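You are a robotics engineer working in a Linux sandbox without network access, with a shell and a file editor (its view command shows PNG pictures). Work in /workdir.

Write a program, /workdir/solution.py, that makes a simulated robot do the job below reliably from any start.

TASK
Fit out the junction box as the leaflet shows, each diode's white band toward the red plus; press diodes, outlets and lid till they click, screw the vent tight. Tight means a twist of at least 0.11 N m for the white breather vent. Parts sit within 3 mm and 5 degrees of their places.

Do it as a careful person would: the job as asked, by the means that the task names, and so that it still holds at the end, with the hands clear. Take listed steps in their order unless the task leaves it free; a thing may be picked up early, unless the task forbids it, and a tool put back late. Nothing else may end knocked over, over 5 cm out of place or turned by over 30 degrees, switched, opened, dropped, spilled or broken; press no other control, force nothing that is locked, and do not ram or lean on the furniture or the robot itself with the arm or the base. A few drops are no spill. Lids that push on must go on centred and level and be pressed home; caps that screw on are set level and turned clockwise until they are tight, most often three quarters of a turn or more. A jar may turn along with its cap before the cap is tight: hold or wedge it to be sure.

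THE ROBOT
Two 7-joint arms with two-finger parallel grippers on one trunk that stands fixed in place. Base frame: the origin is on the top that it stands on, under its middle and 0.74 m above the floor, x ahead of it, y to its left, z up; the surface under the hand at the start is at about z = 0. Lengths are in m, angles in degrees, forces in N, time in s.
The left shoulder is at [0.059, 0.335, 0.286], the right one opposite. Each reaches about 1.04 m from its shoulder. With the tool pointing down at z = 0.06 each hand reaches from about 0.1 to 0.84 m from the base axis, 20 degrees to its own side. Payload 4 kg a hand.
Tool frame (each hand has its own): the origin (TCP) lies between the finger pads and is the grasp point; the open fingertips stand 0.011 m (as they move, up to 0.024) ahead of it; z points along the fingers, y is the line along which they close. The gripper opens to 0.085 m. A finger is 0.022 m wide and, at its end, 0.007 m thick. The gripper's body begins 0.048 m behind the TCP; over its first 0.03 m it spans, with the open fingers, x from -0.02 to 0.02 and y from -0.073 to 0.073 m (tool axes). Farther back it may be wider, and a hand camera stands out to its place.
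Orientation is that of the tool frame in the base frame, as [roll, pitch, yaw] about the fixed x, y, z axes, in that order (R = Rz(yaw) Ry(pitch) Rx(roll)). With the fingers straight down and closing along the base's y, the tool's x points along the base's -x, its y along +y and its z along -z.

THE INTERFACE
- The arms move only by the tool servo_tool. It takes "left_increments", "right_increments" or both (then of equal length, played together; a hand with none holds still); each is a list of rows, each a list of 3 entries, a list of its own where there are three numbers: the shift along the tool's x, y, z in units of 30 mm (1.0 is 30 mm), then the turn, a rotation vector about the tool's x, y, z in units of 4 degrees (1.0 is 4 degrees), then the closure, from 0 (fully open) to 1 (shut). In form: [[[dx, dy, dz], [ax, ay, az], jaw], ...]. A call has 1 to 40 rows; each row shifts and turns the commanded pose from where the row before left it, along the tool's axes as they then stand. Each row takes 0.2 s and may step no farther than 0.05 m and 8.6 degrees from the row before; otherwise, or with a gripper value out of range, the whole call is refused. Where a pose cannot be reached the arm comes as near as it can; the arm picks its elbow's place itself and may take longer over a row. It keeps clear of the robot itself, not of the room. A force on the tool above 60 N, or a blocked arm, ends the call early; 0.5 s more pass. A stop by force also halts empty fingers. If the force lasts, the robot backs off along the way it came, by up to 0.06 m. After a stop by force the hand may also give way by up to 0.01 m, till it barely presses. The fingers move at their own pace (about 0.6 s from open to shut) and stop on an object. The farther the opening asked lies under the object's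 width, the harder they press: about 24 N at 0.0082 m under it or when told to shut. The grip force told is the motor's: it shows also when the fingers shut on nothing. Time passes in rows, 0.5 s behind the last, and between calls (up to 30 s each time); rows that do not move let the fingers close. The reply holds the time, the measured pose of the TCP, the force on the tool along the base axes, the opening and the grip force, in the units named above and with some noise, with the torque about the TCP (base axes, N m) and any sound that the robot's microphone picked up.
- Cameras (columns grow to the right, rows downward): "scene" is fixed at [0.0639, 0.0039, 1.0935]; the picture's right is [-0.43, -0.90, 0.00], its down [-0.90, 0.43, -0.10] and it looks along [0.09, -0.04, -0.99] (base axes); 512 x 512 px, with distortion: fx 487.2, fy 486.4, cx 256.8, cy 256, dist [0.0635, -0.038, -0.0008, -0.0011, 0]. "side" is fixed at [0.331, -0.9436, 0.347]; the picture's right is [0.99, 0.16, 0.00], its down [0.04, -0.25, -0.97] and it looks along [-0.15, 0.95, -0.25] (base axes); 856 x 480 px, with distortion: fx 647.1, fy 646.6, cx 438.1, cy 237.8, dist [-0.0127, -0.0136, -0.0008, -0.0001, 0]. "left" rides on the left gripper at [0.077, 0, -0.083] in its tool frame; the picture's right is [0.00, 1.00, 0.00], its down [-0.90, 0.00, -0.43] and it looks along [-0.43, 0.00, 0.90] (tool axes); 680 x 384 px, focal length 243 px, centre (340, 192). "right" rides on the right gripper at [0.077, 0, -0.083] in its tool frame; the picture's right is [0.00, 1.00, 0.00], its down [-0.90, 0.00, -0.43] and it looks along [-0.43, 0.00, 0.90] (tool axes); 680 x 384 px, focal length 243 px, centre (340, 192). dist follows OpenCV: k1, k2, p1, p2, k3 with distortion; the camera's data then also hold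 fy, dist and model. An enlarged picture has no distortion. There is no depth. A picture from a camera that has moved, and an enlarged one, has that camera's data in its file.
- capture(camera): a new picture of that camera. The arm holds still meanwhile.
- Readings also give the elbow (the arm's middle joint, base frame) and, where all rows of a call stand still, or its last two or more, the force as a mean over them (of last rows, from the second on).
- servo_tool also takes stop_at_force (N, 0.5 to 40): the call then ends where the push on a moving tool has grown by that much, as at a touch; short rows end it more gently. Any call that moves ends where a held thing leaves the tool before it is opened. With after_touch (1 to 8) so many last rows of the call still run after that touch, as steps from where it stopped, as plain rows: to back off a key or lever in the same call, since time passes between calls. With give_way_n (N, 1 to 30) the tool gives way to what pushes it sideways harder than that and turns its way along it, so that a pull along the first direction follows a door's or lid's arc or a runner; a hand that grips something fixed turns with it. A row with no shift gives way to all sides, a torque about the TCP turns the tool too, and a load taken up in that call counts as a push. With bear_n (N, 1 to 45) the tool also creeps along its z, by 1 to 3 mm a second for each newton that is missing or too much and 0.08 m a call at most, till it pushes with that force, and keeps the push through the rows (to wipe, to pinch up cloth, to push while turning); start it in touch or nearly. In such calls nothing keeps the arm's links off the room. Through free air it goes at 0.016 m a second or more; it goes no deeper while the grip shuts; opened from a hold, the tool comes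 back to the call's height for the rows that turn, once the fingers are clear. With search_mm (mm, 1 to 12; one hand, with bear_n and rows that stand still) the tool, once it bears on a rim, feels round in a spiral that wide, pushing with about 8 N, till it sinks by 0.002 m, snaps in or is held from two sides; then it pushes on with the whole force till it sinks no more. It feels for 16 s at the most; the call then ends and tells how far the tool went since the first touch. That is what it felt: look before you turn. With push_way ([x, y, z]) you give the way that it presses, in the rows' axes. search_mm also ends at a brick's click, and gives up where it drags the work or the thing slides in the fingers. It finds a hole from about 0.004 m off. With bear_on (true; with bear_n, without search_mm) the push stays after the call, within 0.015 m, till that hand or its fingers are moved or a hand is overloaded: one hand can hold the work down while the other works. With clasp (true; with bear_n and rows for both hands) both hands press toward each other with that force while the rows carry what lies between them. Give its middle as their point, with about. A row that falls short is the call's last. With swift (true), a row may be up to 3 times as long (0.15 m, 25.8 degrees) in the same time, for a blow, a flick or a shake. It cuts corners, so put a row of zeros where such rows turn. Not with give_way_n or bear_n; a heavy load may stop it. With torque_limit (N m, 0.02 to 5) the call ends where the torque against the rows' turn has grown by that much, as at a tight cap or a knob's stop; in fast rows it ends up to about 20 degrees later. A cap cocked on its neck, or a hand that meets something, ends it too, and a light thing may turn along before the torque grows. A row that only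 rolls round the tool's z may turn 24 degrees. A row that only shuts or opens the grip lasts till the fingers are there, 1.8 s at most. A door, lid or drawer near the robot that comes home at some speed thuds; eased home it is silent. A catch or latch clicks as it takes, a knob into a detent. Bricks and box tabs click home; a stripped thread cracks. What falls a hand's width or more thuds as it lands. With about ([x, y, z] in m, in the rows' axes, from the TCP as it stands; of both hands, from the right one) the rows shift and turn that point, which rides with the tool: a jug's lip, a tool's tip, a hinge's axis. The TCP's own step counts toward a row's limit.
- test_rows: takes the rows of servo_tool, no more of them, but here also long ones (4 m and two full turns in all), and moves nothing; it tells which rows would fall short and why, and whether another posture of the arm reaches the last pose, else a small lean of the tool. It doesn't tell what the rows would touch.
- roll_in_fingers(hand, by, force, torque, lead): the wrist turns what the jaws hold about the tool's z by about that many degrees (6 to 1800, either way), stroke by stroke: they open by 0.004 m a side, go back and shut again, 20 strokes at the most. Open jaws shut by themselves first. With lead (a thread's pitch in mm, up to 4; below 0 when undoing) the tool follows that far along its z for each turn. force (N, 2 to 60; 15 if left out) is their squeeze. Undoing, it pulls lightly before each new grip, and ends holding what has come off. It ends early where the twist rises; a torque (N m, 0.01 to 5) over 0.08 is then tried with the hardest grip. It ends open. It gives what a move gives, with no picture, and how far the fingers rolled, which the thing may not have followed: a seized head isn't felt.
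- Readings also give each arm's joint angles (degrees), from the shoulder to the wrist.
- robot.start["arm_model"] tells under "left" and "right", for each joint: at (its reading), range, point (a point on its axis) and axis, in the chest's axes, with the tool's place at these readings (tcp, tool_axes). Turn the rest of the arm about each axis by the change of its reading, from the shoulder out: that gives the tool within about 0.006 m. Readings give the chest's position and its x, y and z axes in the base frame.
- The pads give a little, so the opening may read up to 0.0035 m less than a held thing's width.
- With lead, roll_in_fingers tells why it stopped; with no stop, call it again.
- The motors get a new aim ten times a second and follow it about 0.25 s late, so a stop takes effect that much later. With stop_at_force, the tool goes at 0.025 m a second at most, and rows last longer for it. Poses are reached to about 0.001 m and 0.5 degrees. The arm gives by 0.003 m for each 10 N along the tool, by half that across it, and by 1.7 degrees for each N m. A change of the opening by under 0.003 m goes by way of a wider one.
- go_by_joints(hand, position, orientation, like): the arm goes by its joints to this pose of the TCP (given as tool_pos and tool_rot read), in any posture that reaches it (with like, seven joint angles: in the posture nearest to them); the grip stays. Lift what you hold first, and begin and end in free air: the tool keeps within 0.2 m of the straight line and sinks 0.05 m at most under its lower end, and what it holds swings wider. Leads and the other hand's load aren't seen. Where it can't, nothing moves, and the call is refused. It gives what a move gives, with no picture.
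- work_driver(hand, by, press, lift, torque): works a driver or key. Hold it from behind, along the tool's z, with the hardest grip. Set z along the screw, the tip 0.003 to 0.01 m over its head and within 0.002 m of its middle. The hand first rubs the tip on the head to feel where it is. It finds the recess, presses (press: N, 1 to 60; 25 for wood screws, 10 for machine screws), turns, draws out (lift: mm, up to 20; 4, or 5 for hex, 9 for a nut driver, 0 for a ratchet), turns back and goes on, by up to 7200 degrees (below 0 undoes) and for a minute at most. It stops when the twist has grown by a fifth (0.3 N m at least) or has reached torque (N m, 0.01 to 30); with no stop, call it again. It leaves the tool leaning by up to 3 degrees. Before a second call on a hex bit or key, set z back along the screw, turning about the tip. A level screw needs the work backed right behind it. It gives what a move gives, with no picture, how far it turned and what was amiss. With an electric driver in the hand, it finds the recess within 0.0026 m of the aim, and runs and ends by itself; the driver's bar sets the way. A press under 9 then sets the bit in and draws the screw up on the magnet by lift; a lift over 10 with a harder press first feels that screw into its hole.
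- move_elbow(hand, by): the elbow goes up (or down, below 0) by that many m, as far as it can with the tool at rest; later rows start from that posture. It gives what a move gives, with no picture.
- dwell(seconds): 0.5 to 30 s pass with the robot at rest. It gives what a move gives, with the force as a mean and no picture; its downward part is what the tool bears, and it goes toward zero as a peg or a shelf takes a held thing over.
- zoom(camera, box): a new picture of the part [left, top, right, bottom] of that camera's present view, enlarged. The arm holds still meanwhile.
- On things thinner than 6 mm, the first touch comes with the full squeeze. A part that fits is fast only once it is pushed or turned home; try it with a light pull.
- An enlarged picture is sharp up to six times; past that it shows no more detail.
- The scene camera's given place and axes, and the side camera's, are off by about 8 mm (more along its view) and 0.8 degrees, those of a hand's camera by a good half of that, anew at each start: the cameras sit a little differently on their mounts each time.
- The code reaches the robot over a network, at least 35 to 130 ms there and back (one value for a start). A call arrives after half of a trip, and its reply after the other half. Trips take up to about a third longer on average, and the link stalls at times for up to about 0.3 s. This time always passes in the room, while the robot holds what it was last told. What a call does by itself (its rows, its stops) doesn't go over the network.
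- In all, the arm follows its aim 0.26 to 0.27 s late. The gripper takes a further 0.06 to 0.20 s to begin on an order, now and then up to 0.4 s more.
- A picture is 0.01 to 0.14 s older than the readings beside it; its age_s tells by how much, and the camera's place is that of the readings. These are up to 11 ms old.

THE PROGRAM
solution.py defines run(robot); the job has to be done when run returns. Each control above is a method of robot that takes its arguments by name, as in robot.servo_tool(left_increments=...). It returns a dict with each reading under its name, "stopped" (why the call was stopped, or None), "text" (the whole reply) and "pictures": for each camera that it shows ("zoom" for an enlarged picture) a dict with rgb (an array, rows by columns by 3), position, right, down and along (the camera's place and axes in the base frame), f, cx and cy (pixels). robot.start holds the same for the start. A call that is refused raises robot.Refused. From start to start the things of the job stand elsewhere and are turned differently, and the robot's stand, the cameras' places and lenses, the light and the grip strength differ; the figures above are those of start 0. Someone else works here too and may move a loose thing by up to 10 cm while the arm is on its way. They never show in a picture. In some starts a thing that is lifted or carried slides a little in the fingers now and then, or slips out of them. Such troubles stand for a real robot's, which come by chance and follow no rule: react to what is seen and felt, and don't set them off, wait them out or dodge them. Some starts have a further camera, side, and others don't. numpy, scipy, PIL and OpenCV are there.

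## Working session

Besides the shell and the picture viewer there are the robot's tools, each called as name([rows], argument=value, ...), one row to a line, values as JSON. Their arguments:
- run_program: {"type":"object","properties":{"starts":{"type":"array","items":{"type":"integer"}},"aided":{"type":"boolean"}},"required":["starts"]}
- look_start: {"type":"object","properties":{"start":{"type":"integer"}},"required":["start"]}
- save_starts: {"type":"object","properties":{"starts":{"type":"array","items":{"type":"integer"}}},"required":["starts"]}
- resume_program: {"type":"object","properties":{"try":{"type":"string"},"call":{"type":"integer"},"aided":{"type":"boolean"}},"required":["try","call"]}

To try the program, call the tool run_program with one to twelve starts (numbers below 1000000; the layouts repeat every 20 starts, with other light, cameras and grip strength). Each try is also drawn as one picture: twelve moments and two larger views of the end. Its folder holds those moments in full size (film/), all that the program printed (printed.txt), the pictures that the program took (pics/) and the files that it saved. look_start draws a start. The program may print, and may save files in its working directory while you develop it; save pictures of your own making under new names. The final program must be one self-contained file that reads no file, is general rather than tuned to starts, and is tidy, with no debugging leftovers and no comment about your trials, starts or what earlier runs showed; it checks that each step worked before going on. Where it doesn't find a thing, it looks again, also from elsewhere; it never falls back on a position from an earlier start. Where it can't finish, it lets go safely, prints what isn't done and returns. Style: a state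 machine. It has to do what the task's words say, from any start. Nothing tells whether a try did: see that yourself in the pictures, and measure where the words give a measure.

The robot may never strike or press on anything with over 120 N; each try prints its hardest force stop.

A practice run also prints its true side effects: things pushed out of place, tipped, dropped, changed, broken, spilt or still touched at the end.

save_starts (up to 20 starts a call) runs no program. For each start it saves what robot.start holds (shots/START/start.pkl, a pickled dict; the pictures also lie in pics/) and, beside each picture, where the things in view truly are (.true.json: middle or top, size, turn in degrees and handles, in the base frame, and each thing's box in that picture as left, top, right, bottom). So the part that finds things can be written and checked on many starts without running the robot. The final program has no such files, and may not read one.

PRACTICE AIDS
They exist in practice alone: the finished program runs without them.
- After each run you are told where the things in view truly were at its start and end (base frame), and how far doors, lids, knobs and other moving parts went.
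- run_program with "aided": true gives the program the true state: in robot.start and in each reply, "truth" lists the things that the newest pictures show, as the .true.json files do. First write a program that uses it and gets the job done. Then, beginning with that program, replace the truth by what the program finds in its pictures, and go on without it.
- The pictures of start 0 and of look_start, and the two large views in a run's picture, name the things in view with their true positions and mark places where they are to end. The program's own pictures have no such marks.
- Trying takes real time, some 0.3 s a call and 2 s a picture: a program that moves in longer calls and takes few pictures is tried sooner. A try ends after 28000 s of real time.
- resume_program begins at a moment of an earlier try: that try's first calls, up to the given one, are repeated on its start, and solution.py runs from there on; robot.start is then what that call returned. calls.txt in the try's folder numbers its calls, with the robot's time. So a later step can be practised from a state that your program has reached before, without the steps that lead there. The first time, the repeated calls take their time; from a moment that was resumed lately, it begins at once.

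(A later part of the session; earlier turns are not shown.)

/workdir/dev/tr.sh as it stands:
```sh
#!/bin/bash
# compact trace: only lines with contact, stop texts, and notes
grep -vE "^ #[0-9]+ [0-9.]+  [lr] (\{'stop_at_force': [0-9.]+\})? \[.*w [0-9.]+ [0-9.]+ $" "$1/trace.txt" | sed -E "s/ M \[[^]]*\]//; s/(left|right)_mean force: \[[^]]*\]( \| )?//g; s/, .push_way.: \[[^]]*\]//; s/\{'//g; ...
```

```bash
cd /workdir/dev; for r in 54 71 78; do echo == $r; ./tr.sh ../runs/025_start$r 200 | grep -B14 -A22 -E "lid is not where" ; done; echo == 74;  ./tr.sh ../runs/025_start74 200 | grep -B30 -A40 -E "does not sit"
```

```text
== 54
 #327 514.1  r  [238.9 -288.8 212.8] F [0.4 -0.5 0.3] w 85.2 0.1 
 #330 519.2  r  [271.4 -468.9 210.9] F [0.1 -0.3 -0.2] w 85.2 0.0 
   locate lid [(0.83 [272.6 -350.1 0.3] [-0.0 -0.0 1.0])]
== PICK lid call 331 cpu 76
 #333 523.2  r  [274.8 -348.9 91.9] F [1.1 1.1 -0.4] w 34.9 0.0 
   fit lid [-0.03 0.38 -0.05 0.2 -0.11 0.02] 0.86
   fit lid [0.08 -0.06 -0.12 0.05 -0.06 -0.05] 0.86
   fit lid [-0.18 -0.09 -0.0 -0.13 0.02 -0.01] 0.89
 #339 529.6  r  [276.1 -349.6 38.0] F [0.7 -0.6 0.5] w 22.9 40.0 
   fit lid [0.09 0.07 -0.03 0.06 -0.03 -0.0] 0.88
   grip right 23.4 35.4 12.0 None
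== CARRY lid call 341 cpu 77
 #343 535.7  r  [377.5 -176.8 85.0] F [0.4 -0.2 -0.3] w 22.9 40.2 
   fit lid [0.03 -0.8 -0.16 -0.66 -0.06 -0.21] 0.42
!! SETBACK the lid is not where it should be 
== RECOVER lid call 344 cpu 78
 #345 537.0  r  [377.5 -176.8 84.8] F [-0.3 0.2 -0.4] w 22.9 40.4 
== SET_DOWN lid call 346 cpu 78
 #348 542.4  r  [173.5 47.3 67.3] F [-0.4 0.8 -0.2] w 22.9 39.9 
   fit lid [-0.08 -0.37 -0.03 -1.05 0.03 -0.26] 0.38
 #350 544.8  r saf: 4} [172.0 49.5 44.0] F [0.1 0.7 1.1] w 22.9 39.3 stopped in row 7 : TOUCH
 #351 546.0  r  [171.9 49.5 43.9] F [-0.5 -0.4 0.4] w 31.6 0.0 
== FIND lid call 352 cpu 78
 #354 550.1  r  [239.4 95.9 210.5] F [0.7 0.1 -0.3] w 85.0 0.2 
 #357 554.1  r  [176.7 -73.9 212.9] F [0.6 -0.3 -0.1] w 85.0 0.0 
   locate lid [(0.79 [174.6 44.9 0.2] [0.0 -0.0 1.0])]
== PICK lid call 358 cpu 79
 #360 558.4  r  [173.6 45.9 92.0] F [0.6 -0.4 -0.2] w 35.6 0.1 
   fit lid [-0.11 0.38 0.09 0.06 0.09 0.04] 0.79
   fit lid [0.3 -0.3 -0.04 0.03 -0.02 0.06] 0.81
   fit lid [-0.19 0.14 -0.09 -0.0 -0.08 -0.04] 0.85
 #366 564.7  r  [175.3 45.8 35.2] F [0.5 -0.4 0.2] w 22.6 39.6 
   fit lid [-0.08 0.02 -0.1 0.08 -0.05 -0.03] 0.88
   grip right 23.4 35.4 0.0 None
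== CARRY lid call 368 cpu 80
 #370 570.2  r  [378.7 -180.8 82.5] F [0.5 -0.5 -0.8] w 22.6 40.1 
   fit lid [-0.07 0.03 -0.06 0.0 -0.01 -0.06] 0.86
== 71
 #386 629.3  r  [340.4 -263.4 209.7] F [-0.5 0.2 -1.1] w 85.5 0.1 
 #389 632.4  r  [515.9 -168.4 215.6] F [0.2 0.4 0.2] w 85.5 0.1 
   locate lid [(0.88 [464.2 -274.3 0.2] [-0.0 -0.0 1.0])]
== PICK lid call 390 cpu 128
 #392 637.7  r  [465.2 -274.1 90.1] F [0.2 -0.1 0.6] w 35.4 0.1 
   fit lid [0.03 0.12 -0.1 -0.05 0.09 0.09] 0.86
   fit lid [0.17 -0.18 0.06 -0.05 0.06 -0.01] 0.84
   fit lid [-0.08 0.03 -0.0 -0.01 -0.1 -0.03] 0.87
 #398 644.0  r  [464.1 -274.1 35.0] F [-0.1 0.2 1.2] w 22.6 19.5 
   fit lid [0.06 -0.28 0.02 0.09 0.11 0.03] 0.88
   grip right 23.4 35.4 0.0 None
== CARRY lid call 400 cpu 129
 #402 653.1  r  [376.1 19.0 81.5] F [-0.1 0.1 -1.7] w 22.6 20.0 
   fit lid [-0.11 -1.72 0.09 -7.32 -0.16 -0.01] 0.52
!! SETBACK the lid is not where it should be 
== RECOVER lid call 403 cpu 129
 #404 654.5  r  [376.2 19.0 81.5] F [-0.3 0.7 -1.0] w 22.6 20.0 
== SET_DOWN lid call 405 cpu 129
 #407 659.1  r  [175.0 105.3 61.8] F [0.2 -0.6 -1.3] w 22.6 20.0 
   fit lid [-0.12 -1.6 0.08 -6.65 -0.04 -0.07] 0.55
 #410 662.7  r saf: 4} [175.6 106.0 40.6] F [0.3 -0.4 0.1] w 22.6 20.0 stopped in row 4 : TOUCH
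 #411 664.1  r  [175.5 106.1 40.5] F [-0.7 0.2 0.1] w 31.3 0.0 
== FIND lid call 412 cpu 130
 #414 668.8  r  [226.5 -2.7 211.1] F [-0.2 0.2 0.1] w 84.7 0.0 
 #417 671.9  r  [110.3 147.2 213.5] F [0.5 0.0 0.0] w 84.7 0.1 
   locate lid [(0.87 [175.2 106.4 0.0] [-0.0 0.0 1.0])]
== PICK lid call 418 cpu 131
 #420 675.4  r  [172.2 104.6 88.4] F [0.7 -0.1 0.2] w 35.6 0.1 
   fit lid [0.48 -0.69 0.04 0.02 -0.16 -0.02] 0.87
   fit lid [-0.02 -0.0 0.03 -0.04 0.07 -0.05] 0.84
   fit lid [-0.17 0.06 0.04 0.05 -0.02 0.05] 0.9
 #426 681.8  r  [176.7 106.5 35.5] F [-0.5 -0.5 -0.2] w 22.9 20.2 
   fit lid [-0.01 0.18 -0.18 -0.02 -0.02 -0.05] 0.9
   grip right 23.4 35.4 0.0 None
== CARRY lid call 428 cpu 132
 #430 686.9  r  [380.4 19.0 81.8] F [-0.5 0.4 -1.2] w 22.9 19.7 
   fit lid [0.03 0.28 -0.02 -0.04 -0.01 0.08] 0.88
== 78
 #550 906.9  r  [299.0 -387.9 210.6] F [-0.3 0.4 0.0] w 85.0 0.0 
 #553 909.7  r  [470.5 -289.8 212.1] F [-1.2 -0.7 0.2] w 85.0 0.1 
   locate lid [(0.86 [419.6 -396.8 0.6] [0.0 0.0 1.0])]
== PICK lid call 554 cpu 271
 #556 914.2  r  [421.1 -396.4 90.0] F [0.2 0.6 -0.5] w 36.0 0.0 
   fit lid [-0.25 0.43 -0.29 0.03 0.23 0.05] 0.87
   fit lid [-0.09 -0.29 -0.25 -0.16 -0.05 0.04] 0.84
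   fit lid [0.15 0.05 -0.04 -0.11 -0.01 -0.04] 0.88
 #562 920.3  r  [419.1 -396.6 34.8] F [-0.2 -0.7 -0.8] w 22.8 29.7 
   fit lid [-0.0 -0.13 -0.01 0.15 -0.01 0.03] 0.9
   grip right 23.4 35.4 0.0 None
== CARRY lid call 564 cpu 272
 #566 928.5  r  [378.0 -180.0 80.6] F [-0.3 0.1 -1.2] w 22.8 29.7 
   fit lid [-0.04 -1.84 0.03 -7.47 -0.08 0.06] 0.53
!! SETBACK the lid is not where it should be 
== RECOVER lid call 567 cpu 272
 #568 929.7  r  [378.0 -180.1 80.6] F [0.9 0.6 -1.3] w 22.8 30.0 
== SET_DOWN lid call 569 cpu 272
 #571 933.9  r  [326.0 -330.6 63.6] F [0.0 0.4 -0.7] w 22.8 29.7 
   fit lid [-0.06 -1.6 0.05 -8.0 -0.03 0.16] 0.42
 #573 935.8  r saf: 4} [324.3 -330.3 45.9] F [0.0 -0.7 1.6] w 22.8 30.3 stopped in row 6 : TOUCH
 #574 937.0  r  [324.3 -330.3 45.8] F [0.2 -0.6 -0.2] w 31.7 0.1 
== FIND lid call 575 cpu 273
 #577 941.5  r  [220.1 -280.9 209.9] F [-0.4 0.2 0.6] w 85.3 0.0 
 #579 942.6  r  [220.3 -280.9 209.9] F [-0.2 0.0 -0.4] w 85.3 0.0 
 #581 945.0 move_elbow r by: 0.3} [336.1 -246.2 209.6] F [-0.6 -0.4 0.1] w 85.3 0.0 right hand out of reach approached as far as the arm can: row 1
 #583 948.0  r  [318.3 -452.5 213.8] F [-0.6 0.7 0.0] w 85.3 0.0 
   locate lid [(0.55 [324.0 -329.3 0.2] [-0.0 -0.01 1.0])]
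   rummage #584 lid 30 [(1.49 [324.0 -330.0 14.0] [0.0 -0.05 1.0]) (1.49 [324.0 -330.0 14.0] [0.0 -0.05 1.0])]
== PICK lid call 584 cpu 291
 #586 970.0  r  [323.2 -330.6 93.6] F [-0.6 1.1 -0.3] w 35.1 0.0 
   fit lid [-0.17 0.19 0.07 -0.03 0.05 -0.06] 0.86
   fit lid [0.3 -0.18 0.12 0.05 0.04 -0.0] 0.84
   fit lid [-0.28 -0.1 -0.01 0.05 0.05 0.09] 0.88
 #592 976.1  r  [324.2 -330.7 38.1] F [-0.5 -0.1 0.7] w 22.6 29.8 
   fit lid [0.07 0.03 -0.04 -0.03 0.0 -0.1] 0.9
   grip right 23.4 35.4 0.0 None
== 74
 #238 375.3  r  [385.9 -180.9 78.9] F [0.0 0.1 -0.2] w 13.9 43.0 
   fit diode [0.16 0.29 0.04 2.14 -0.2 -0.11] 0.85
   fit housing [-0.33 0.43 0.0 0.0 0.0 -0.05] 0.85
   off [0.5 -0.49 9.69 0.13 -0.02 -0.02]
   off [-0.5 0.01 9.49 0.13 -0.02 -0.02]
   off [-0.3 0.91 9.69 0.13 -0.02 -0.02]
   off [0.24 -0.38 9.69 -0.37 0.08 -0.03]
== INSERT diode call 244 cpu 79
 #245 382.1  r saf: 4} [385.2 -180.6 53.1] F [-0.1 -0.8 -0.2] w 13.9 42.7 stopped in row 4 : TOUCH
 #246 384.0  r bear_n: 6} [385.3 -180.6 52.9] F [-2.5 0.2 4.9] w 13.9 42.9 
   off [0.54 -0.52 6.69 -0.27 0.08 -0.03]
 #247 394.8  r bear_n: 10 search_mm: 3} [392.8 -187.4 52.3] F [0.3 2.1 7.2] w 13.9 42.5 the right tool went since the first touch: [0.0078 -0.007 -0.0006]
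 #248 397.0  r bear_n: 8} [392.8 -187.6 52.3] F [-0.2 1.9 6.5] w 13.9 42.6 
   off [8.13 -8.03 6.09 -1.17 -0.1 -1.72]
 #249 412.8  r bear_n: 12 search_mm: 3} [395.2 -184.1 48.6] F [1.0 -0.1 0.4] w 13.9 42.9 the right tool went since the first touch: [0.0024 0.0036 -0.0038] | stopped in row 5 : it sank and bears again
 #250 415.1  r bear_n: 10} [395.2 -184.2 47.9] F [-1.2 -1.2 11.5] w 13.9 43.0 
   off [11.16 -5.24 1.71 -2.22 -1.23 -3.85]
 #251 417.3  r  [395.2 -184.3 48.7] F [-0.9 -0.5 -0.2] w 21.8 0.0 
== PRESS diode call 252 cpu 79
 #253 420.2  r  [394.9 -184.3 68.9] F [0.4 0.2 -0.1] w 0.1 32.8 
 #256 426.9  r bear_n: 22} [383.8 -179.4 51.6] F [-6.6 -1.0 21.6] w 0.1 33.0 
 #257 429.5  r bear_n: 32} [383.6 -179.3 51.4] F [-7.6 -0.6 30.9] w 0.1 33.1 
 #258 432.2  r bear_n: 42} [383.5 -179.3 51.1] F [-11.4 -1.2 44.0] w 0.1 33.6 
 #260 435.4  r  [384.6 -181.1 70.2] F [0.5 -0.4 -0.2] w 60.2 0.1 
== CHECK diode call 260 cpu 79
   fit diode [-0.42 1.02 0.1 -0.17 -0.15 -1.3] 0.25
 #263 439.2  r  [348.4 -76.5 100.0] F [0.4 0.0 -0.4] w 85.6 0.0 
   fit diode [0.18 -0.4 0.02 0.08 0.03 -0.51] 0.18
 #266 441.8  r  [282.6 -189.7 101.3] F [-0.3 0.9 -0.3] w 85.6 0.1 
   fit diode [0.32 -0.16 -0.0 0.06 0.11 -0.03] 0.26
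!! SETBACK the diode does not sit in its seat 
== RECOVER diode call 267 cpu 80
 #268 443.0  r  [282.6 -189.7 101.2] F [-0.3 -0.1 -0.4] w 85.6 0.1 
== FIND diode call 268 cpu 80
 #270 445.4  r  [311.3 -114.0 100.2] F [-0.3 1.0 -0.4] w 85.6 0.1 
 #273 447.7  r  [325.8 -202.9 99.6] F [-0.3 0.0 -0.1] w 85.6 0.0 
   locate diode []
   rummage #274 diode 30 [(0.63 [397.0 -185.0 25.0] [-0.02 -0.16 0.99]) (0.63 [397.0 -185.0 25.0] [-0.02 -0.16 0.99])]
== PICK diode call 274 cpu 92
 #276 466.5  r  [400.7 -182.2 103.9] F [-0.3 -1.0 -0.5] w 20.5 0.1 
   fit diode [0.53 -0.51 -0.08 0.03 -0.17 -0.16] 0.94
   fit diode [-0.24 0.15 0.05 0.15 -0.05 0.1] 0.94
   fit diode [-0.01 -0.26 -0.03 -0.18 -0.1 0.15] 0.92
 #282 472.2  r  [397.9 -181.3 49.3] F [-0.6 0.4 0.5] w 13.9 42.8 
   fit diode [0.11 -0.22 0.09 -1.13 -0.73 -0.73] 0.88
   grip right 14 20 69.0 [0.0 0.0 1.0]
== SET_DOWN diode call 284 cpu 94
 #286 477.5  r  [295.6 29.7 64.0] F [0.7 -0.9 0.1] w 13.9 42.0 
   fit diode [0.09 -0.11 -0.07 -0.37 -0.44 -0.07] 0.95
 #289 482.2  r saf: 4} [296.3 29.6 34.6] F [-0.5 -0.8 0.8] w 13.9 43.1 stopped in row 9 : TOUCH
 #290 483.4  r  [296.3 29.6 34.5] F [0.8 0.4 -0.4] w 22.1 0.1 
== FIND diode call 291 cpu 94
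 #293 487.1  r  [355.5 -52.5 100.0] F [1.0 0.9 0.5] w 85.4 0.0 
 #296 489.4  r  [223.8 -51.4 99.9] F [-0.8 0.4 -0.2] w 85.4 0.2 
   locate diode [(0.85 [295.6 30.7 0.4] [-0.0 0.02 1.0]) (0.37 [305.0 33.5 7.0] [1.0 0.01 0.01])]
== PICK diode call 297 cpu 96
 #299 495.0  r  [296.5 28.7 88.9] F [0.3 -1.3 -0.2] w 26.7 0.1 
   fit diode [-0.01 -0.09 -0.06 0.42 -0.04 0.14] 0.95
   fit diode [-0.11 0.04 -0.03 0.2 0.23 -0.05] 0.92
   fit diode [0.26 -0.15 -0.01 -0.09 -0.28 0.15] 0.91
 #305 501.0  r  [295.9 30.2 33.1] F [-0.1 -0.1 0.2] w 14.2 42.8 
   fit diode [-0.18 -0.0 0.05 -0.47 -0.35 -0.89] 0.79
   grip right 14 26 0.0 None
== CARRY diode call 307 cpu 96
 #309 506.0  r  [386.6 -179.3 78.5] F [-0.1 0.4 0.7] w 14.2 42.7 
   fit diode [0.1 -0.29 -0.01 -0.69 -0.18 0.13] 0.92
   fit housing [-0.15 -0.36 0.0 0.0 0.0 -0.14] 0.79
   off [-0.7 -0.59 9.52 0.16 0.18 -0.09]
   off [0.18 0.76 9.71 0.07 -0.32 -0.0]
   off [-0.2 0.71 9.82 0.16 0.18 0.01]
   off [-0.15 -0.77 8.42 -0.34 0.27 0.01]
```

```bash
cd /workdir; sed -n 312,362p src/70_job.py; cat src/40_arm.py
```

```text
        tool, before = self.arm.pose, self.held
        self.held = inverse(tool) @ self.sight(tool @ before, IN_HAND, tool @ PADS)
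        slip = self.held @ inverse(before)
        if not (alike(PADS, slip @ PADS, shift, turn) and alike(before, self.held, shift + 0.8, turn)):
            raise Setback(f"the {self.kind.name} has slid in the fingers")

    # ------------------------------------------------------------ choosing

    def seat_for(self, arm, grip):
        """Of the seat's twin poses the one that suits the arm and the grip, or None."""
        options = []
        for seat in self.kind.twins(frame(self.steps[0][1])):
            tool = raised(self.housing @ seat @ grip.pose, self.kind.halt)
            joints = arm.posture(tool)
            if joints is not None and abs(joints[6]) < 164 and arm.posture(raised(tool, 45)) is not None:
                options.append((-abs(joints[6]), seat, tool))
        return next((seat for _, seat, tool in ranked(options) if self.room(tool, grip.width + 6) > 0.5), None)

    def tightness(self, grip):
        """What the lack of room for a grip costs; too much where the fingers would meet the box, open or closing."""
        tool = self.part @ grip.pose
        closing = self.room(tool, grip.width - 1)
        if closing < 0.4 or self.room(tool, grip.opening) < 0.4:
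            return np.inf
        return squeeze(min(closing, self.room(tool, grip.opening, self.clutter)))

    def awkwardness(self, arm, tool):
        """What it costs to take a part with that arm and pose."""
        joints = arm.posture(tool)
        if joints is None or arm.posture(backed_off(tool, 70)) is None:
            return np.inf
        change = abs(arm.sign * joints[6] - arm.spin) / 100 if arm is self.arm else 15
        return change + 20 * self.failures(arm, tool) + stretch(arm, tool[:3, 3]) / 10

    def choose_grip(self):
        """The best arm and grip for the part as it lies and the seat that goes with them, or None."""
        _, up, self.part = self.upward()
        ways, stays, assembly = grips(self.kind, up), self.stays_in_seat(), self.assembly()
        if not self.lies_flat():
            ways = [grip for grip in ways if (grip.next_up is None) == stays]
        best, lowest = None, 400
        for grip in itertools.takewhile(lambda way: way.cost < lowest, ways):
            tool = self.part @ grip.pose
            if distance_to(assembly[:1], apply(tool, tip_corners(grip.opening))).min() < 0.4:
                continue
            for arm in self.arms:
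                cost = grip.cost + scantness(self.kind, grip)
                cost += self.awkwardness(arm, tool) if cost < lowest else 0
                cost += self.tightness(grip) if cost < lowest else 0
                seat = self.seat_for(arm, grip) if cost < lowest and grip.next_up is None else None
                if cost < lowest and (seat is not None or grip.next_up is not None):
# ---------------------------------------------------------------- the arms

UPPER_ARM, FOREARM, WRIST_TO_TCP = 421.0, 314.0, 310.0
REACH = 705.0                # how far from the shoulder the wrist goes with ease
WIDEST = 85.0
CRUISE = 100.0               # TCP height at which an empty hand clears everything on the bench
ALOFT = 180.0                # TCP height at which the arm may change its posture
PADS = frame(18 * Z)         # where the fingers hold a part
DOWN = frame(turn=(0, 180, 0))
HAND_BODY = [box("black", 40, 130, (-100, -55)), box("black", (-55, 40), 80, (-300, -82)),
             box("black", (40, 100), 34, (-170, -84))]


class Setback(Exception):
    """A step did not work out."""


def fingertip(opening):
    """How far the fingertips stand ahead of the TCP."""
    return float(np.interp(opening, (0, 14, 22, 42, 64, 75, 85), (23.9, 24.2, 24.0, 22.1, 18.0, 14.8, 10.8)))


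def fingers(opening):
    tip, half = fingertip(opening), opening / 2
    links = ((22, 7, (tip - 38, tip)), (16, 13, (tip - 38, tip - 6.5)), (30, 16, (-60, tip - 37)),
             (30, 34, (-60, tip - 43)))
    return [box("black", width, (side * half, side * (half + thickness)), span)
            for width, thickness, span in links for side in BOTH]


def hand_pose(at, heading, lean=0.0):
    """Fingers down; at heading zero they close along y and the camera is on the robot's side."""
    return frame(at, (0, 0, heading)) @ DOWN @ frame(turn=(0, lean, 0))


def raised(pose, by):
    return frame((0, 0, by)) @ pose


def backed_off(tool, by):
    """The tool drawn up as steeply as it can be without coming nearer to what is between the fingers."""
    return frame(by * unit(Z - tool[2, 1] * tool[:3, 1])) @ tool


def between(start, end, stride, swing):
    """Evenly spaced poses after start up to end."""
    shift, turn = end[:3, 3] - start[:3, 3], turn_of(inverse(start) @ end)
    count = int(max(np.linalg.norm(shift) / stride, np.linalg.norm(turn) / swing)) + 1
    return [frame(shift * k / count) @ start @ frame(turn=turn * k / count) for k in range(1, count + 1)]


def kept_at(pose, point, centre, least, most=np.inf):
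    """The pose shifted level so that the point is at least, and at most, that far from the centre."""
    away = point[:2] - centre[:2]
    return frame((*(unit(away) * np.clip(np.linalg.norm(away), least, most) - away), 0)) @ pose


class Arm:
    """One arm with its gripper and its camera."""

    def __init__(self, robot, name):
        self.robot, self.name, self.reading = robot, name, robot.start
        self.sign = 1 if name == "right" else -1
        joints = 1000 * (np.array(robot.start["arm_model"][name]["point"]) + robot.start["chest position"])
        self.shoulder = np.r_[joints[0, :2], joints[1, 2]]
        self.other_arm = self.shoulder * (1, -1, 1) + 50 * X
        self.closure, self.heard, self.trail = 0.0, "", []
        self.mount = np.eye(4)
        self.lens = Picture(robot.start["pictures"][name], self.mount)
        self.lens.given = inverse(self.pose) @ self.lens.given

    def read(self, what):
        return np.array(self.reading[f"{self.name}_{what}"], float)

    @property
    def pose(self):
        turn = Rotation.from_euler("xyz", self.read("tool_rot"), degrees=True)
        return frame(1000 * self.read("tool_pos"), turn.as_rotvec(degrees=True))

    @property
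    def opening(self):
        return 1000 * float(self.read("gripper_width"))

    @property
    def spin(self):
        return self.sign * self.read("joint angles")[6]

    @property
    def twisted(self):
        joints = self.read("joint angles")
        return joints[1] < -15 or abs(joints[2]) > 85 or joints[5] < 0

    @property
    def heard_click(self):
        return "snap" in self.heard or "click" in self.heard

    def bearing(self, point):
        return np.degrees(np.arctan2(point[1] - self.shoulder[1], point[0] - self.shoulder[0]))

    def posture(self, pose):
        """Joint angles with the elbow up, or None where the pose is out of easy reach."""
        wrist = apply(pose, (0, 0, -WRIST_TO_TCP))
        line = wrist - self.shoulder
        span = np.linalg.norm(line)
        if not 262 < span < REACH or np.linalg.norm((wrist - self.other_arm)[:2]) < 165:
            return None
        at_wrist = np.degrees(np.arccos((FOREARM ** 2 + span ** 2 - UPPER_ARM ** 2) / (2 * FOREARM * span)))
        at_shoulder = np.degrees(np.arccos((UPPER_ARM ** 2 + span ** 2 - FOREARM ** 2) / (2 * UPPER_ARM * span)))
        slope, bearing = np.degrees(np.arccos(line[2] / span)), self.bearing(wrist)
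        forearm = frame(turn=(0, 0, bearing)) @ frame(turn=(0, slope + at_wrist, 0))
        hand = forearm[:3, :3].T @ pose[:3, :3]
        twist, bend, spin = np.degrees([np.arctan2(hand[1, 2], hand[0, 2]), np.arccos(np.clip(hand[2, 2], -1, 1)),
                                        np.arctan2(hand[2, 1], hand[2, 0])])
        least_bend = np.degrees(np.arccos(pose[:3, 2] @ line / span)) - at_wrist
        if abs(bearing) > 125 or abs(twist) > 85 or least_bend < 8 or bend > 108 or abs(spin) > 168:
            return None
        return np.array([self.sign * bearing, slope - at_shoulder, 0, at_wrist + at_shoulder,
                         -self.sign * twist, bend, self.sign * spin])

    def rows(self, poses):
        steps = [inverse(a) @ b for a, b in zip([self.pose] + poses, poses)]
        return [[(step[:3, 3] / 30).tolist(), (turn_of(step) / 4).tolist(), self.closure] for step in steps]

    def rest(self, count):
        return [[[0, 0, 0], [0, 0, 0], self.closure]] * count

    def play(self, rows, **options):
        """Runs rows; tells whether they all ran."""
        for first in range(0, len(rows), 40):
            self.reading = self.robot.servo_tool(**{f"{self.name}_increments": rows[first:first + 40]}, **options)
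            self.heard += "".join(re.findall(r"heard:.*", self.reading["text"]))
            if self.reading["stopped"]:
                return False
        return True

    def can_follow(self, poses):
        sparse = poses[::-(len(poses) // 40 + 1)][::-1]
        return "fall short" not in self.robot.test_rows(**{f"{self.name}_increments": self.rows(sparse)})["text"]

    def glide(self, goal, stride=20.0, **options):
        """A straight move, stride a row."""
        return self.play(self.rows(between(self.pose, goal, stride, 6)) + self.rest(1), **options)

    def feel(self, goal, stride):
        """A slow straight move that ends at a touch; tells whether it got there untouched."""
        return self.glide(goal, stride, stop_at_force=4)

    def bear(self, force, rows, **options):
        """Pushes straight down."""
        self.play(self.rest(rows), bear_n=force, push_way=(-self.pose[2, :3]).tolist(), **options)

    def rise(self, by):
        """Goes straight up, taking back first what the arm gave under a push."""
        self.glide(raised(self.pose, by + 0.45 * max(0.0, self.read("ft_force")[2] - 1)), 10)

    def _heading(self, pose, joints):
        """The pose's heading, with whole turns counted as the wrist's joints have them."""
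        upright = Rotation.align_vectors([-Z], [pose[:3, 2]])[0].apply(pose[:3, 1])
        heading = np.degrees(np.arctan2(-upright[0], upright[1]))
        near = self.bearing(pose[:3, 3]) + 180 + self.sign * joints[6]
        return heading + 360 * round((near - heading) / 360)

    def _within_reach(self, pose):
        wrist = apply(pose, (0, 0, -WRIST_TO_TCP))
        pose = kept_at(pose, wrist, self.shoulder, 290, np.sqrt(REACH ** 2 - (wrist - self.shoulder)[2] ** 2))
        for post in (np.zeros(3), self.other_arm):
            pose = kept_at(pose, pose[:3, 3], post, 175)
        return pose

    def route(self, goal, joints, height):
        """Up, over with the fingers straight down, and down, turning the way that the last joint has room for."""
        ends = [raised(pose, max(0.0, height - pose[2, 3])) for pose in (self.pose, goal)]
        first, last = (np.r_[pose[:3, 3], self._heading(pose, spin)]
                       for pose, spin in zip(ends, (self.read("joint angles"), joints)))
        count = int(max(np.linalg.norm((last - first)[:3]) / 36, abs(last[3] - first[3]) / 8)) + 2
        sweep = [self._within_reach(hand_pose(state[:3], state[3])) for state in np.linspace(first, last, count)]
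        return self._through([ends[0], *sweep, ends[1], goal])

    def _through(self, corners):
        poses = [self.pose]
        for corner in corners:
            if not np.allclose(corner, poses[-1], atol=1e-4):
                poses += between(poses[-1], corner, 45, 8.4)
        return poses[1:] or poses

    def travel(self, goal, height, room):
        """Goes to the goal, at least that high and higher where room(pose) runs short on the way."""
        joints = self.posture(goal)
        if joints is None:
            raise Setback("a pose is out of reach")
        for attempt in range(3):
            if attempt == 2:
                self._retrace()
            if attempt or self.twisted:
                self._straighten()
            wanted = min(20, room(self.pose) - 1, room(goal) - 1)
            for level in np.linspace(height, 330, 7):
                poses = self.route(goal, joints, level)
                if min(map(room, poses)) >= wanted:
                    break
            if self.can_follow(poses):
                self.trail = poses
                if not self.play(self.rows(poses) + self.rest(2)):
                    raise Setback(self.reading["stopped"])
                return
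        raise Setback("the arm finds no way to a pose")

    def _retrace(self):
        """Goes back along the last journey, high over the bench."""
        nearest = np.argmin([np.linalg.norm(pose - self.pose) for pose in self.trail] or [0])
        poses = [raised(pose, max(0.0, ALOFT - pose[2, 3])) for pose in [self.pose, *self.trail[nearest::-1]]]
        self.play(self.rows(self._through(poses)))

    def raise_elbow(self):
        self.reading = self.robot.move_elbow(hand=self.name, by=0.3)

    def _straighten(self):
        """Takes up the elbow-up posture again, high over the bench."""
        above = self._within_reach(raised(self.pose, max(0.0, ALOFT - self.pose[2, 3])))
        self.glide(raised(self.pose, above[2, 3] - self.pose[2, 3]), 40)
        self.glide(above, 40)
        self.raise_elbow()
        joints = self.posture(self.pose)
        if self.twisted and joints is not None:
            self.reading = self.robot.go_by_joints(hand=self.name, position=self.read("tool_pos").tolist(),
                                                   orientation=self.read("tool_rot").tolist(), like=joints.tolist())

    @property
    def berth(self):
        """A pose out on the arm's own side, clear of the other arm and of the scene camera's view."""
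        place = np.r_[self.shoulder[:2] + (130, -self.sign * 320), 230]
        return hand_pose(place, self.bearing(place) + 180 + np.clip(self.spin, -110, 110))

    def open_to(self, opening):
        self.closure = float(np.clip(1 - opening / WIDEST, 0, 1))
        self.play(self.rest(2))

    def look(self, point, radius, screens=()):
        """A picture, enlarged so as to show just what lies within radius of the point."""
        self.lens.mount = self.mount
        local = apply(inverse(self.pose), point)
        size = np.array(self.lens.rgb.shape[1::-1])
        depth = max(apply(inverse(self.lens.camera), local)[2], 1)
        half = size * np.clip(self.lens.focal * radius / depth / size[1], 1 / 12, 0.45)
        middle = np.clip(self.lens.project(local), half, size - half)
        window = np.r_[middle - half, middle + half].round().astype(int).tolist()
        picture = Picture(self.robot.zoom(camera=self.name, box=window)["pictures"]["zoom"], self.mount,
                          [(Shape(fingers(self.opening), 50), self.pose), *screens])
        picture.given = self.pose @ self.lens.given
        return picture
```

```bash
cd /workdir/dev; for d in ../runs/02[2-5]_start*; do [ -f $d/trace.txt ] && ./tr.sh $d 230 | grep -A2 -B1 -E "search_mm" | grep -vE "bear_n: (8|10|12)\}" | sed "s/^/$(basename $d) /" | sed -E 's/the (left|right) tool went since the first touch//' | cut -c1-200; done | grep -v -- ' --$' | head -120
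```

```text
022_start25    off [-0.0 -0.74 5.45 -0.31 -0.02 -0.17]
022_start25  #375 596.8  l bear_n: 10 search_mm: 3} [383.7 -54.6 46.7] F [0.1 -0.7 -0.1] w 13.9 43.4 : [-0.0003 -0.0004 -0.0056] | heard: snap | stopped in row 5 : it sank and bears again or is held f
022_start25    off [-0.02 -1.28 0.06 -0.21 -0.32 0.13]
022_start25    off [0.29 -0.85 6.4 0.25 -0.21 0.1]
022_start25  #569 943.3  l bear_n: 10 search_mm: 3} [384.3 -103.8 46.1] F [0.1 0.3 0.3] w 13.8 43.5 : [-0.0007 0.0026 -0.0067] | heard: snap | stopped in row 5 : it sank and bears again or is held fro
022_start25    off [-0.34 0.82 -0.4 -0.65 -0.51 0.3]
022_start27    off [0.41 0.37 4.25 0.16 0.25 -0.18]
022_start27  #243 384.6  r bear_n: 10 search_mm: 3} [383.7 -53.2 46.6] F [0.9 0.4 -0.9] w 13.9 39.6 : [-0.0003 0.0 -0.0044] | heard: snap | stopped in row 5 : it sank and bears again or is held from t
022_start27    off [0.11 0.54 -0.15 0.46 0.25 -0.28]
022_start27    off [0.12 0.25 5.35 0.17 0.11 -0.03]
022_start27  #272 422.9  r bear_n: 10 search_mm: 3} [383.8 -79.4 48.3] F [0.5 0.0 0.9] w 13.9 40.0 : [0.0001 0.0002 -0.0056] | heard: snap | stopped in row 5 : it sank and bears again or is held from 
022_start27    off [0.03 0.93 -0.45 0.47 0.41 -0.73]
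022_start27    off [0.13 0.27 4.11 -0.11 0.19 0.17]
022_start27  #353 568.8  r bear_n: 10 search_mm: 3} [384.4 -106.1 45.7] F [0.1 0.1 1.4] w 14.3 39.9 : [-0.0002 0.0 -0.0038] | heard: snap | stopped in row 5 : it sank and bears again or is held from t
022_start27    off [0.1 0.48 0.51 -0.11 -0.11 0.06]
022_start27    off [0.47 -1.09 19.31 -0.3 -0.09 0.35]
022_start27  #481 786.7  l bear_n: 10 search_mm: 3} [329.0 -118.3 60.3] F [-0.7 -0.8 1.8] w 22.0 39.7 : [-0.0012 0.0025 -0.0123] | stopped in row 5 : it sank and bears again or is held from two sides;
022_start27    off [-0.64 1.1 7.01 -0.3 -0.09 0.35]
022_start28    off [-0.12 0.39 5.2 0.25 -0.25 -0.01]
022_start28  #685 1695.6  l bear_n: 10 search_mm: 3} [383.5 45.7 47.0] F [1.0 -0.7 0.9] w 14.1 31.7 : [0.0002 0.0003 -0.0057] | heard: snap | stopped in row 5 : it sank and bears again or is held from
022_start28    off [-0.14 0.6 -0.3 0.45 -0.05 -0.41]
022_start28    off [0.57 0.07 4.36 -0.34 -0.19 -0.51]
022_start28  #727 1761.3  l bear_n: 10 search_mm: 3} [383.5 21.9 46.3] F [-0.6 0.6 0.4] w 13.8 31.9 : [-0.0003 0.0002 -0.0048] | heard: snap | stopped in row 5 : it sank and bears again or is held fro
022_start28    off [0.63 -0.03 -0.54 -0.34 -0.29 -0.51]
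022_start28    off [0.35 0.03 5.64 0.11 -0.24 0.04]
022_start28  #807 1875.0  r bear_n: 10 search_mm: 3} [383.4 -6.6 47.6] F [-0.2 0.0 0.6] w 14.1 32.3 : [-0.0004 -0.0001 -0.0053] | heard: snap | stopped in row 5 : it sank and bears again or is held fr
022_start28    off [0.35 -0.01 0.34 0.21 -0.24 0.04]
022_start28    off [0.55 0.52 18.93 0.28 0.06 -0.27]
022_start28  #887 2021.8  l bear_n: 10 search_mm: 3} [330.7 58.5 60.1] F [0.3 0.5 1.8] w 22.2 31.6 : [-0.0014 -0.001 -0.0109] | stopped in row 5 : it sank and bears again or is held from two sides; th
022_start28    off [-0.14 -1.01 7.71 -0.71 -0.74 -0.37]
022_start31    off [0.44 0.43 4.06 0.56 -0.17 -0.06]
022_start31  #266 407.0  r bear_n: 10 search_mm: 3} [384.0 46.7 46.2] F [0.0 0.1 0.3] w 13.9 39.6 : [0.0002 0.0001 -0.004] | heard: snap | stopped in row 5 : it sank and bears again or is held from tw
022_start31    off [0.68 0.77 -0.14 0.46 -0.07 -0.06]
022_start31    off [-0.66 0.58 5.92 -0.0 0.36 -0.01]
022_start31  #449 677.0  r bear_n: 10 search_mm: 3} [384.2 19.0 46.5] F [0.8 0.0 -0.2] w 13.9 39.5 : [-0.0002 -0.0012 -0.0052] | heard: snap | stopped in row 5 : it sank and bears again or is held fro
022_start31    off [-0.57 -0.24 0.42 0.31 -0.13 -0.21]
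022_start31    off [-0.34 0.37 4.97 -0.38 -0.03 -0.14]
022_start31  #480 718.1  r bear_n: 10 search_mm: 3} [384.1 -5.3 45.6] F [0.5 -0.5 0.4] w 14.0 40.4 : [0.0 -0.0002 -0.0051] | heard: snap | stopped in row 5 : it sank and bears again or is held from tw
022_start31    off [-0.33 0.49 0.26 -0.18 -0.22 -0.34]
022_start32    off [0.31 0.21 4.12 0.13 0.18 -0.12]
022_start32  #311 522.0  r bear_n: 10 search_mm: 3} [384.1 -55.1 46.5] F [-0.4 1.0 0.3] w 13.8 35.1 : [-0.0003 -0.0008 -0.0036] | heard: snap | stopped in row 5 : it sank and bears again or is held fr
022_start32    off [0.35 0.06 0.33 0.73 -0.22 -0.13]
022_start32    off [-0.81 -0.1 4.13 -0.14 -0.06 0.16]
022_start32  #341 564.3  r bear_n: 10 search_mm: 3} [383.6 -79.8 46.7] F [-0.6 -0.6 0.2] w 14.1 35.2 : [-0.0003 -0.0002 -0.0041] | heard: snap | stopped in row 5 : it sank and bears again or is held f
022_start32    off [-0.78 0.08 0.03 0.17 -0.46 -0.04]
022_start32    off [-0.19 -0.49 6.54 0.13 0.09 -0.21]
022_start32  #372 611.2  r bear_n: 10 search_mm: 3} [383.6 -104.2 47.3] F [-0.3 0.5 0.3] w 14.0 34.5 : [-0.0004 0.0017 -0.0069] | heard: snap | stopped in row 5 : it sank and bears again or is held fr
022_start32    off [-0.25 1.31 -0.26 0.14 -0.12 -0.51]
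022_start32    off [0.46 -0.05 18.33 0.38 -0.19 -0.31]
022_start32  #453 765.2  r bear_n: 10 search_mm: 3} [329.0 -41.0 60.1] F [-0.5 0.4 1.8] w 22.0 34.2 : [-0.0001 0.0006 0.0002] | stopped in row 5 : it sank and bears again or is held from two sides; th
022_start32    off [-0.2 0.23 6.93 0.19 0.82 1.39]
022_start32    off [0.68 0.47 18.79 0.15 -0.37 0.1]
022_start32  #538 937.3  l bear_n: 10 search_mm: 3} [330.9 -117.9 60.0] F [-0.1 0.0 0.8] w 22.2 35.1 : [-0.0011 0.0003 -0.0106] | stopped in row 5 : it sank and bears again or is held from two sides; 
022_start32    off [-0.25 -0.03 8.0 -0.65 -0.16 -0.01]
022_start32    off [-0.93 -1.53 4.97 -0.48 0.07 -0.17]
022_start32  #584 1000.8  r bear_n: 10 search_mm: 3} [377.0 -81.0 67.2] F [0.9 1.2 1.1] w 22.8 35.1 : [-0.0021 -0.0026 -0.0035] | stopped in row 5 : it sank and bears again or is held from two sides; 
022_start32    off [0.86 1.11 0.87 0.22 0.07 0.33]
022_start35    off [0.98 0.02 3.61 -0.08 -0.24 0.24]
022_start35  #244 389.8  r bear_n: 10 search_mm: 3} [384.8 -117.6 34.2] F [-1.0 0.1 1.1] w 39.9 29.8 : [0.0015 -0.0005 0.0] | stopped in row 5 : it sank and bears again or is held from two sides; the 
022_start35    off [-0.65 0.3 -0.37 0.32 -0.44 0.74]
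022_start35    off [0.15 -0.13 4.16 0.14 -0.24 0.03]
022_start35  #388 672.8  r bear_n: 10 search_mm: 3} [384.3 -53.2 46.1] F [0.1 -0.4 1.0] w 14.0 29.8 : [-0.0002 0.0002 -0.0039] | heard: snap | stopped in row 5 : it sank and bears again or is held fro
022_start35    off [-0.08 0.23 0.16 0.24 -0.54 0.03]
022_start35    off [-0.04 0.72 5.77 0.21 0.47 0.29]
022_start35  #417 711.6  r bear_n: 10 search_mm: 3} [383.9 -80.7 47.3] F [-0.3 -1.5 0.5] w 14.2 29.9 : [-0.0006 -0.0003 -0.006] | heard: snap | stopped in row 5 : it sank and bears again or is held fr
022_start35    off [-0.37 0.43 -0.34 0.22 -0.13 -0.03]
022_start35    off [-0.36 0.27 4.96 -0.23 0.38 0.07]
022_start35  #476 809.5  r bear_n: 10 search_mm: 3} [384.2 -106.2 46.1] F [-1.2 -0.4 0.3] w 14.1 29.8 : [-0.0006 -0.0001 -0.005] | heard: snap | stopped in row 5 : it sank and bears again or is held f
022_start35    off [-0.17 0.44 -0.25 -0.12 -0.61 -0.14]
024_start40    off [0.21 0.59 6.11 0.07 -0.02 0.13]
024_start40  #216 348.0  r bear_n: 10 search_mm: 3} [383.6 -80.1 47.7] F [-0.8 -1.4 0.1] w 14.0 41.8 : [-0.0002 -0.0001 -0.0053] | heard: snap | stopped in row 5 : it sank and bears again or is held f
024_start40    off [0.22 0.71 -0.09 0.26 -0.22 0.82]
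024_start40    off [0.41 -0.96 18.85 -0.14 -0.3 -0.25]
024_start40  #316 508.2  l bear_n: 10 search_mm: 3} [318.7 -118.1 57.9] F [0.5 -0.3 1.6] w 22.0 42.3 : [0.0006 0.002 -0.0169] | stopped in row 5 : it sank and bears again or is held from two sides; th
024_start40    off [0.75 0.42 1.69 -0.32 0.5 -0.23]
024_start41    off [0.21 0.47 4.64 0.34 -0.45 -0.06]
024_start41  #265 451.6  l bear_n: 10 search_mm: 3} [333.7 -5.2 45.5] F [-0.2 1.3 0.2] w 14.0 40.6 : [-0.0002 -0.0001 -0.005] | heard: snap | stopped in row 5 : it sank and bears again or is held from
024_start41    off [0.01 0.17 -0.26 0.34 -0.45 0.04]
024_start41    off [-0.27 0.85 5.86 -0.08 0.18 0.03]
024_start41  #299 507.3  r bear_n: 10 search_mm: 3} [333.4 -29.0 46.5] F [-0.1 -0.3 0.8] w 14.1 40.7 : [-0.0001 -0.0003 -0.0054] | heard: snap | stopped in row 5 : it sank and bears again or is held f
024_start41    off [-0.17 1.14 -0.04 0.42 0.19 -0.17]
024_start41    off [-0.01 0.62 6.36 -0.13 -0.22 -0.29]
024_start41  #345 598.0  r bear_n: 10 search_mm: 3} [333.6 -55.0 46.7] F [0.3 0.0 1.7] w 14.0 40.8 : [-0.0002 -0.0005 -0.0061] | heard: snap | stopped in row 5 : it sank and bears again or is held fro
024_start41    off [0.06 0.57 0.06 -0.03 -0.52 -0.69]
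024_start41    off [1.16 1.5 18.81 0.29 0.21 -0.08]
024_start41  #405 691.4  r bear_n: 10 search_mm: 3} [279.8 8.5 60.0] F [-0.2 0.3 1.3] w 21.9 41.3 : [-0.0024 -0.0027 -0.0113] | stopped in row 5 : it sank and bears again or is held from two sides; th
024_start41    off [-0.61 -0.96 7.28 0.19 -0.79 0.02]
024_start41    off [0.22 0.01 3.71 -0.01 -0.15 0.26]
024_start41  #479 824.3  r bear_n: 10 search_mm: 3} [329.4 -31.3 68.4] F [-0.7 0.1 0.8] w 23.0 40.9 : [0.0009 0.0015 0.0002] | stopped in row 5 : it sank and bears again or is held from two sides; the
024_start41    off [0.95 1.35 3.41 -0.11 0.15 -0.02]
024_start41  #481 836.5  r bear_n: 12 search_mm: 3} [329.6 -31.4 68.5] F [-2.3 -1.0 3.0] w 23.0 41.0 : [0.0003 0.0 0.0005] | stopped in row 5 : it sank and bears again or is held from two sides; the c
024_start41    off [1.0 1.53 3.2 -0.31 0.55 0.2]
024_start41  #483 855.6  r bear_n: 14 search_mm: 3} [328.3 -31.4 67.6] F [-1.0 0.6 8.1] w 23.0 40.6 : [-0.0009 -0.0003 -0.0001]
024_start41    off [-0.72 1.41 2.82 -0.01 1.25 0.14]
024_start42    off [0.37 -0.43 4.94 0.0 0.18 0.17]
024_start42  #179 276.0  l bear_n: 10 search_mm: 3} [383.8 -53.9 45.3] F [-0.3 0.3 0.6] w 14.2 36.3 : [-0.0003 0.0004 -0.0044] | heard: snap | stopped in row 5 : it sank and bears again or is held fro
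024_start42    off [0.33 -0.47 0.34 0.1 0.08 0.27]
024_start42    off [-0.0 0.5 6.93 -0.34 -0.2 0.1]
024_start42  #209 328.5  l bear_n: 10 search_mm: 3} [383.0 -77.9 47.3] F [0.7 -0.4 -0.3] w 13.7 36.6 : [-0.0004 -0.0013 -0.0068] | heard: snap | stopped in row 5 : it sank and bears again or is held f
024_start42    off [-0.22 -1.11 0.05 -0.55 -0.59 1.28]
024_start42    off [0.77 -0.04 4.04 0.34 -0.09 0.06]
024_start42  #240 374.1  l bear_n: 10 search_mm: 3} [383.9 -105.4 47.3] F [-0.2 0.2 0.9] w 14.1 36.9 : [-0.0005 0.0006 -0.0042] | heard: snap | stopped in row 5 : it sank and bears again or is held fr
024_start42    off [0.73 0.02 -0.06 -0.07 -0.69 0.07]
024_start42    off [0.21 0.53 3.16 0.25 -0.12 0.16]
024_start42  #347 559.9  r bear_n: 10 search_mm: 3} [377.1 -80.4 66.6] F [1.5 0.3 0.8] w 22.9 37.0 : [-0.0006 -0.0012 -0.0017] | stopped in row 5 : it sank and bears again or is held from two sides; t
024_start42    off [-0.14 -0.9 0.96 -0.45 -0.52 0.26]
024_start43    off [0.54 0.28 6.19 -0.41 0.18 -0.02]
024_start43  #182 258.7  r bear_n: 10 search_mm: 3} [384.2 -52.1 46.9] F [-0.4 -0.6 -0.1] w 13.9 36.7 : [-0.0005 -0.0007 -0.0063] | heard: snap | stopped in row 5 : it sank and bears again or is held 
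024_start43    off [0.67 0.14 -0.13 0.18 -0.34 0.98]
024_start43    off [-0.15 0.81 5.58 -0.15 0.17 0.0]
024_start43  #229 331.3  r bear_n: 10 search_mm: 3} [383.5 -79.1 46.5] F [1.0 -0.5 0.1] w 13.8 37.0 : [0.0 0.0 -0.0054] | heard: snap | stopped in row 5 : it sank and bears again or is held from two s
024_start43    off [-0.05 0.73 0.08 0.05 0.17 0.2]
024_start44    off [0.24 1.49 6.97 0.07 0.0 0.05]
024_start44  #128 215.8  r bear_n: 10 search_mm: 3} [382.8 -93.2 35.1] F [-0.5 -0.2 0.5] w 40.3 22.0 : [-0.0013 -0.0026 -0.0072] | stopped in row 5 : it sank and bears again or is held from two sides;
024_start44    off [-0.79 -0.82 -0.33 0.27 -0.4 -0.05]
024_start44    off [0.98 0.4 4.41 -0.2 -0.23 0.33]
024_start44  #208 327.9  r bear_n: 10 search_mm: 3} [384.1 -53.0 46.1] F [-0.6 0.1 0.3] w 14.0 22.2 : [-0.0003 -0.0001 -0.0044] | heard: snap | stopped in row 5 : it sank and bears again or is held fr
024_start44    off [0.75 0.56 -0.19 -0.11 -0.53 0.52]
024_start44    off [0.48 0.93 5.35 -0.16 -0.2 0.02]
024_start44  #239 369.3  r bear_n: 10 search_mm: 3} [383.6 -80.0 47.1] F [-0.8 -0.6 1.4] w 14.2 21.8 : [-0.0005 -0.0005 -0.0053] | heard: snap | stopped in row 5 : it sank and bears again or is held f
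```

```bash
cd /workdir/dev; cat > /tmp/off.py <<'P'
import glob,re,numpy as np
rows=[]
for f in sorted(glob.glob('../runs/0[12][0-9]_start*/trace.txt')):
    if int(f.split('/')[2][:3])<19: continue
    st=None; last=None
    for l in open(f):
        if l.startswith('=='):
            if st and st.startswith('== INSERT') and last is not None:
                rows.append((np.hypot(*last[:2]), last[2], f.split('/')[2], st.strip(), l.strip()[:20]))
            st=l; last=None
        elif l.strip().startswith('off '):
            last=np.array(re.findall(r'-?[0-9.]+',l),float)
rows.sort(reverse=True)
print(len(rows))
for r in rows[:14]: print(r)
P
python3 /tmp/off.py
```

```text
414
(np.float64(12.328957782391827), np.float64(1.71), '025_start74', '== INSERT diode call 244 cpu 79', '== PRESS diode call ')
(np.float64(8.248357412236693), np.float64(6.95), '019_start4', '== INSERT terminal block call 161 cpu 80', '== RECOVER terminal ')
(np.float64(2.6104788832702708), np.float64(2.73), '020_start14', '== INSERT red outlet call 337 cpu 98', '== PRESS red outlet ')
(np.float64(2.280021929719098), np.float64(2.22), '024_start52', '== INSERT lid call 602 cpu 186', '== CHECK lid call 60')
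(np.float64(2.155736533067063), np.float64(2.95), '021_start23', '== INSERT blue outlet call 425 cpu 213', '== PRESS blue outlet')
(np.float64(2.0597572672526243), np.float64(0.97), '021_start28', '== INSERT diode call 208 cpu 113', '== CHECK diode call ')
(np.float64(1.7389939620366712), np.float64(4.89), '025_start77', '== INSERT vent call 424 cpu 93', '== SCREW vent call 4')
(np.float64(1.7135343591536178), np.float64(-0.18), '021_start22', '== INSERT diode call 344 cpu 176', '== CHECK diode call ')
(np.float64(1.6475739740600421), np.float64(4.69), '025_start62', '== INSERT vent call 435 cpu 120', '== SCREW vent call 4')
(np.float64(1.5831929762350514), np.float64(2.82), '024_start41', '== INSERT lid call 476 cpu 203', '== PRESS lid call 48')
(np.float64(1.5508062419270823), np.float64(0.22), '020_start14', '== INSERT diode call 224 cpu 78', '== CHECK diode call ')
(np.float64(1.4223923509355638), np.float64(-0.11), '021_start28', '== INSERT terminal block call 98 cpu 45', '== CHECK terminal bl')
(np.float64(1.4051334456200235), np.float64(7.69), '025_start74', '== INSERT red outlet call 376 cpu 108', '== PRESS red outlet ')
(np.float64(1.4041723540933286), np.float64(0.87), '022_start32', '== INSERT lid call 581 cpu 370', '== PRESS lid call 58')
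```

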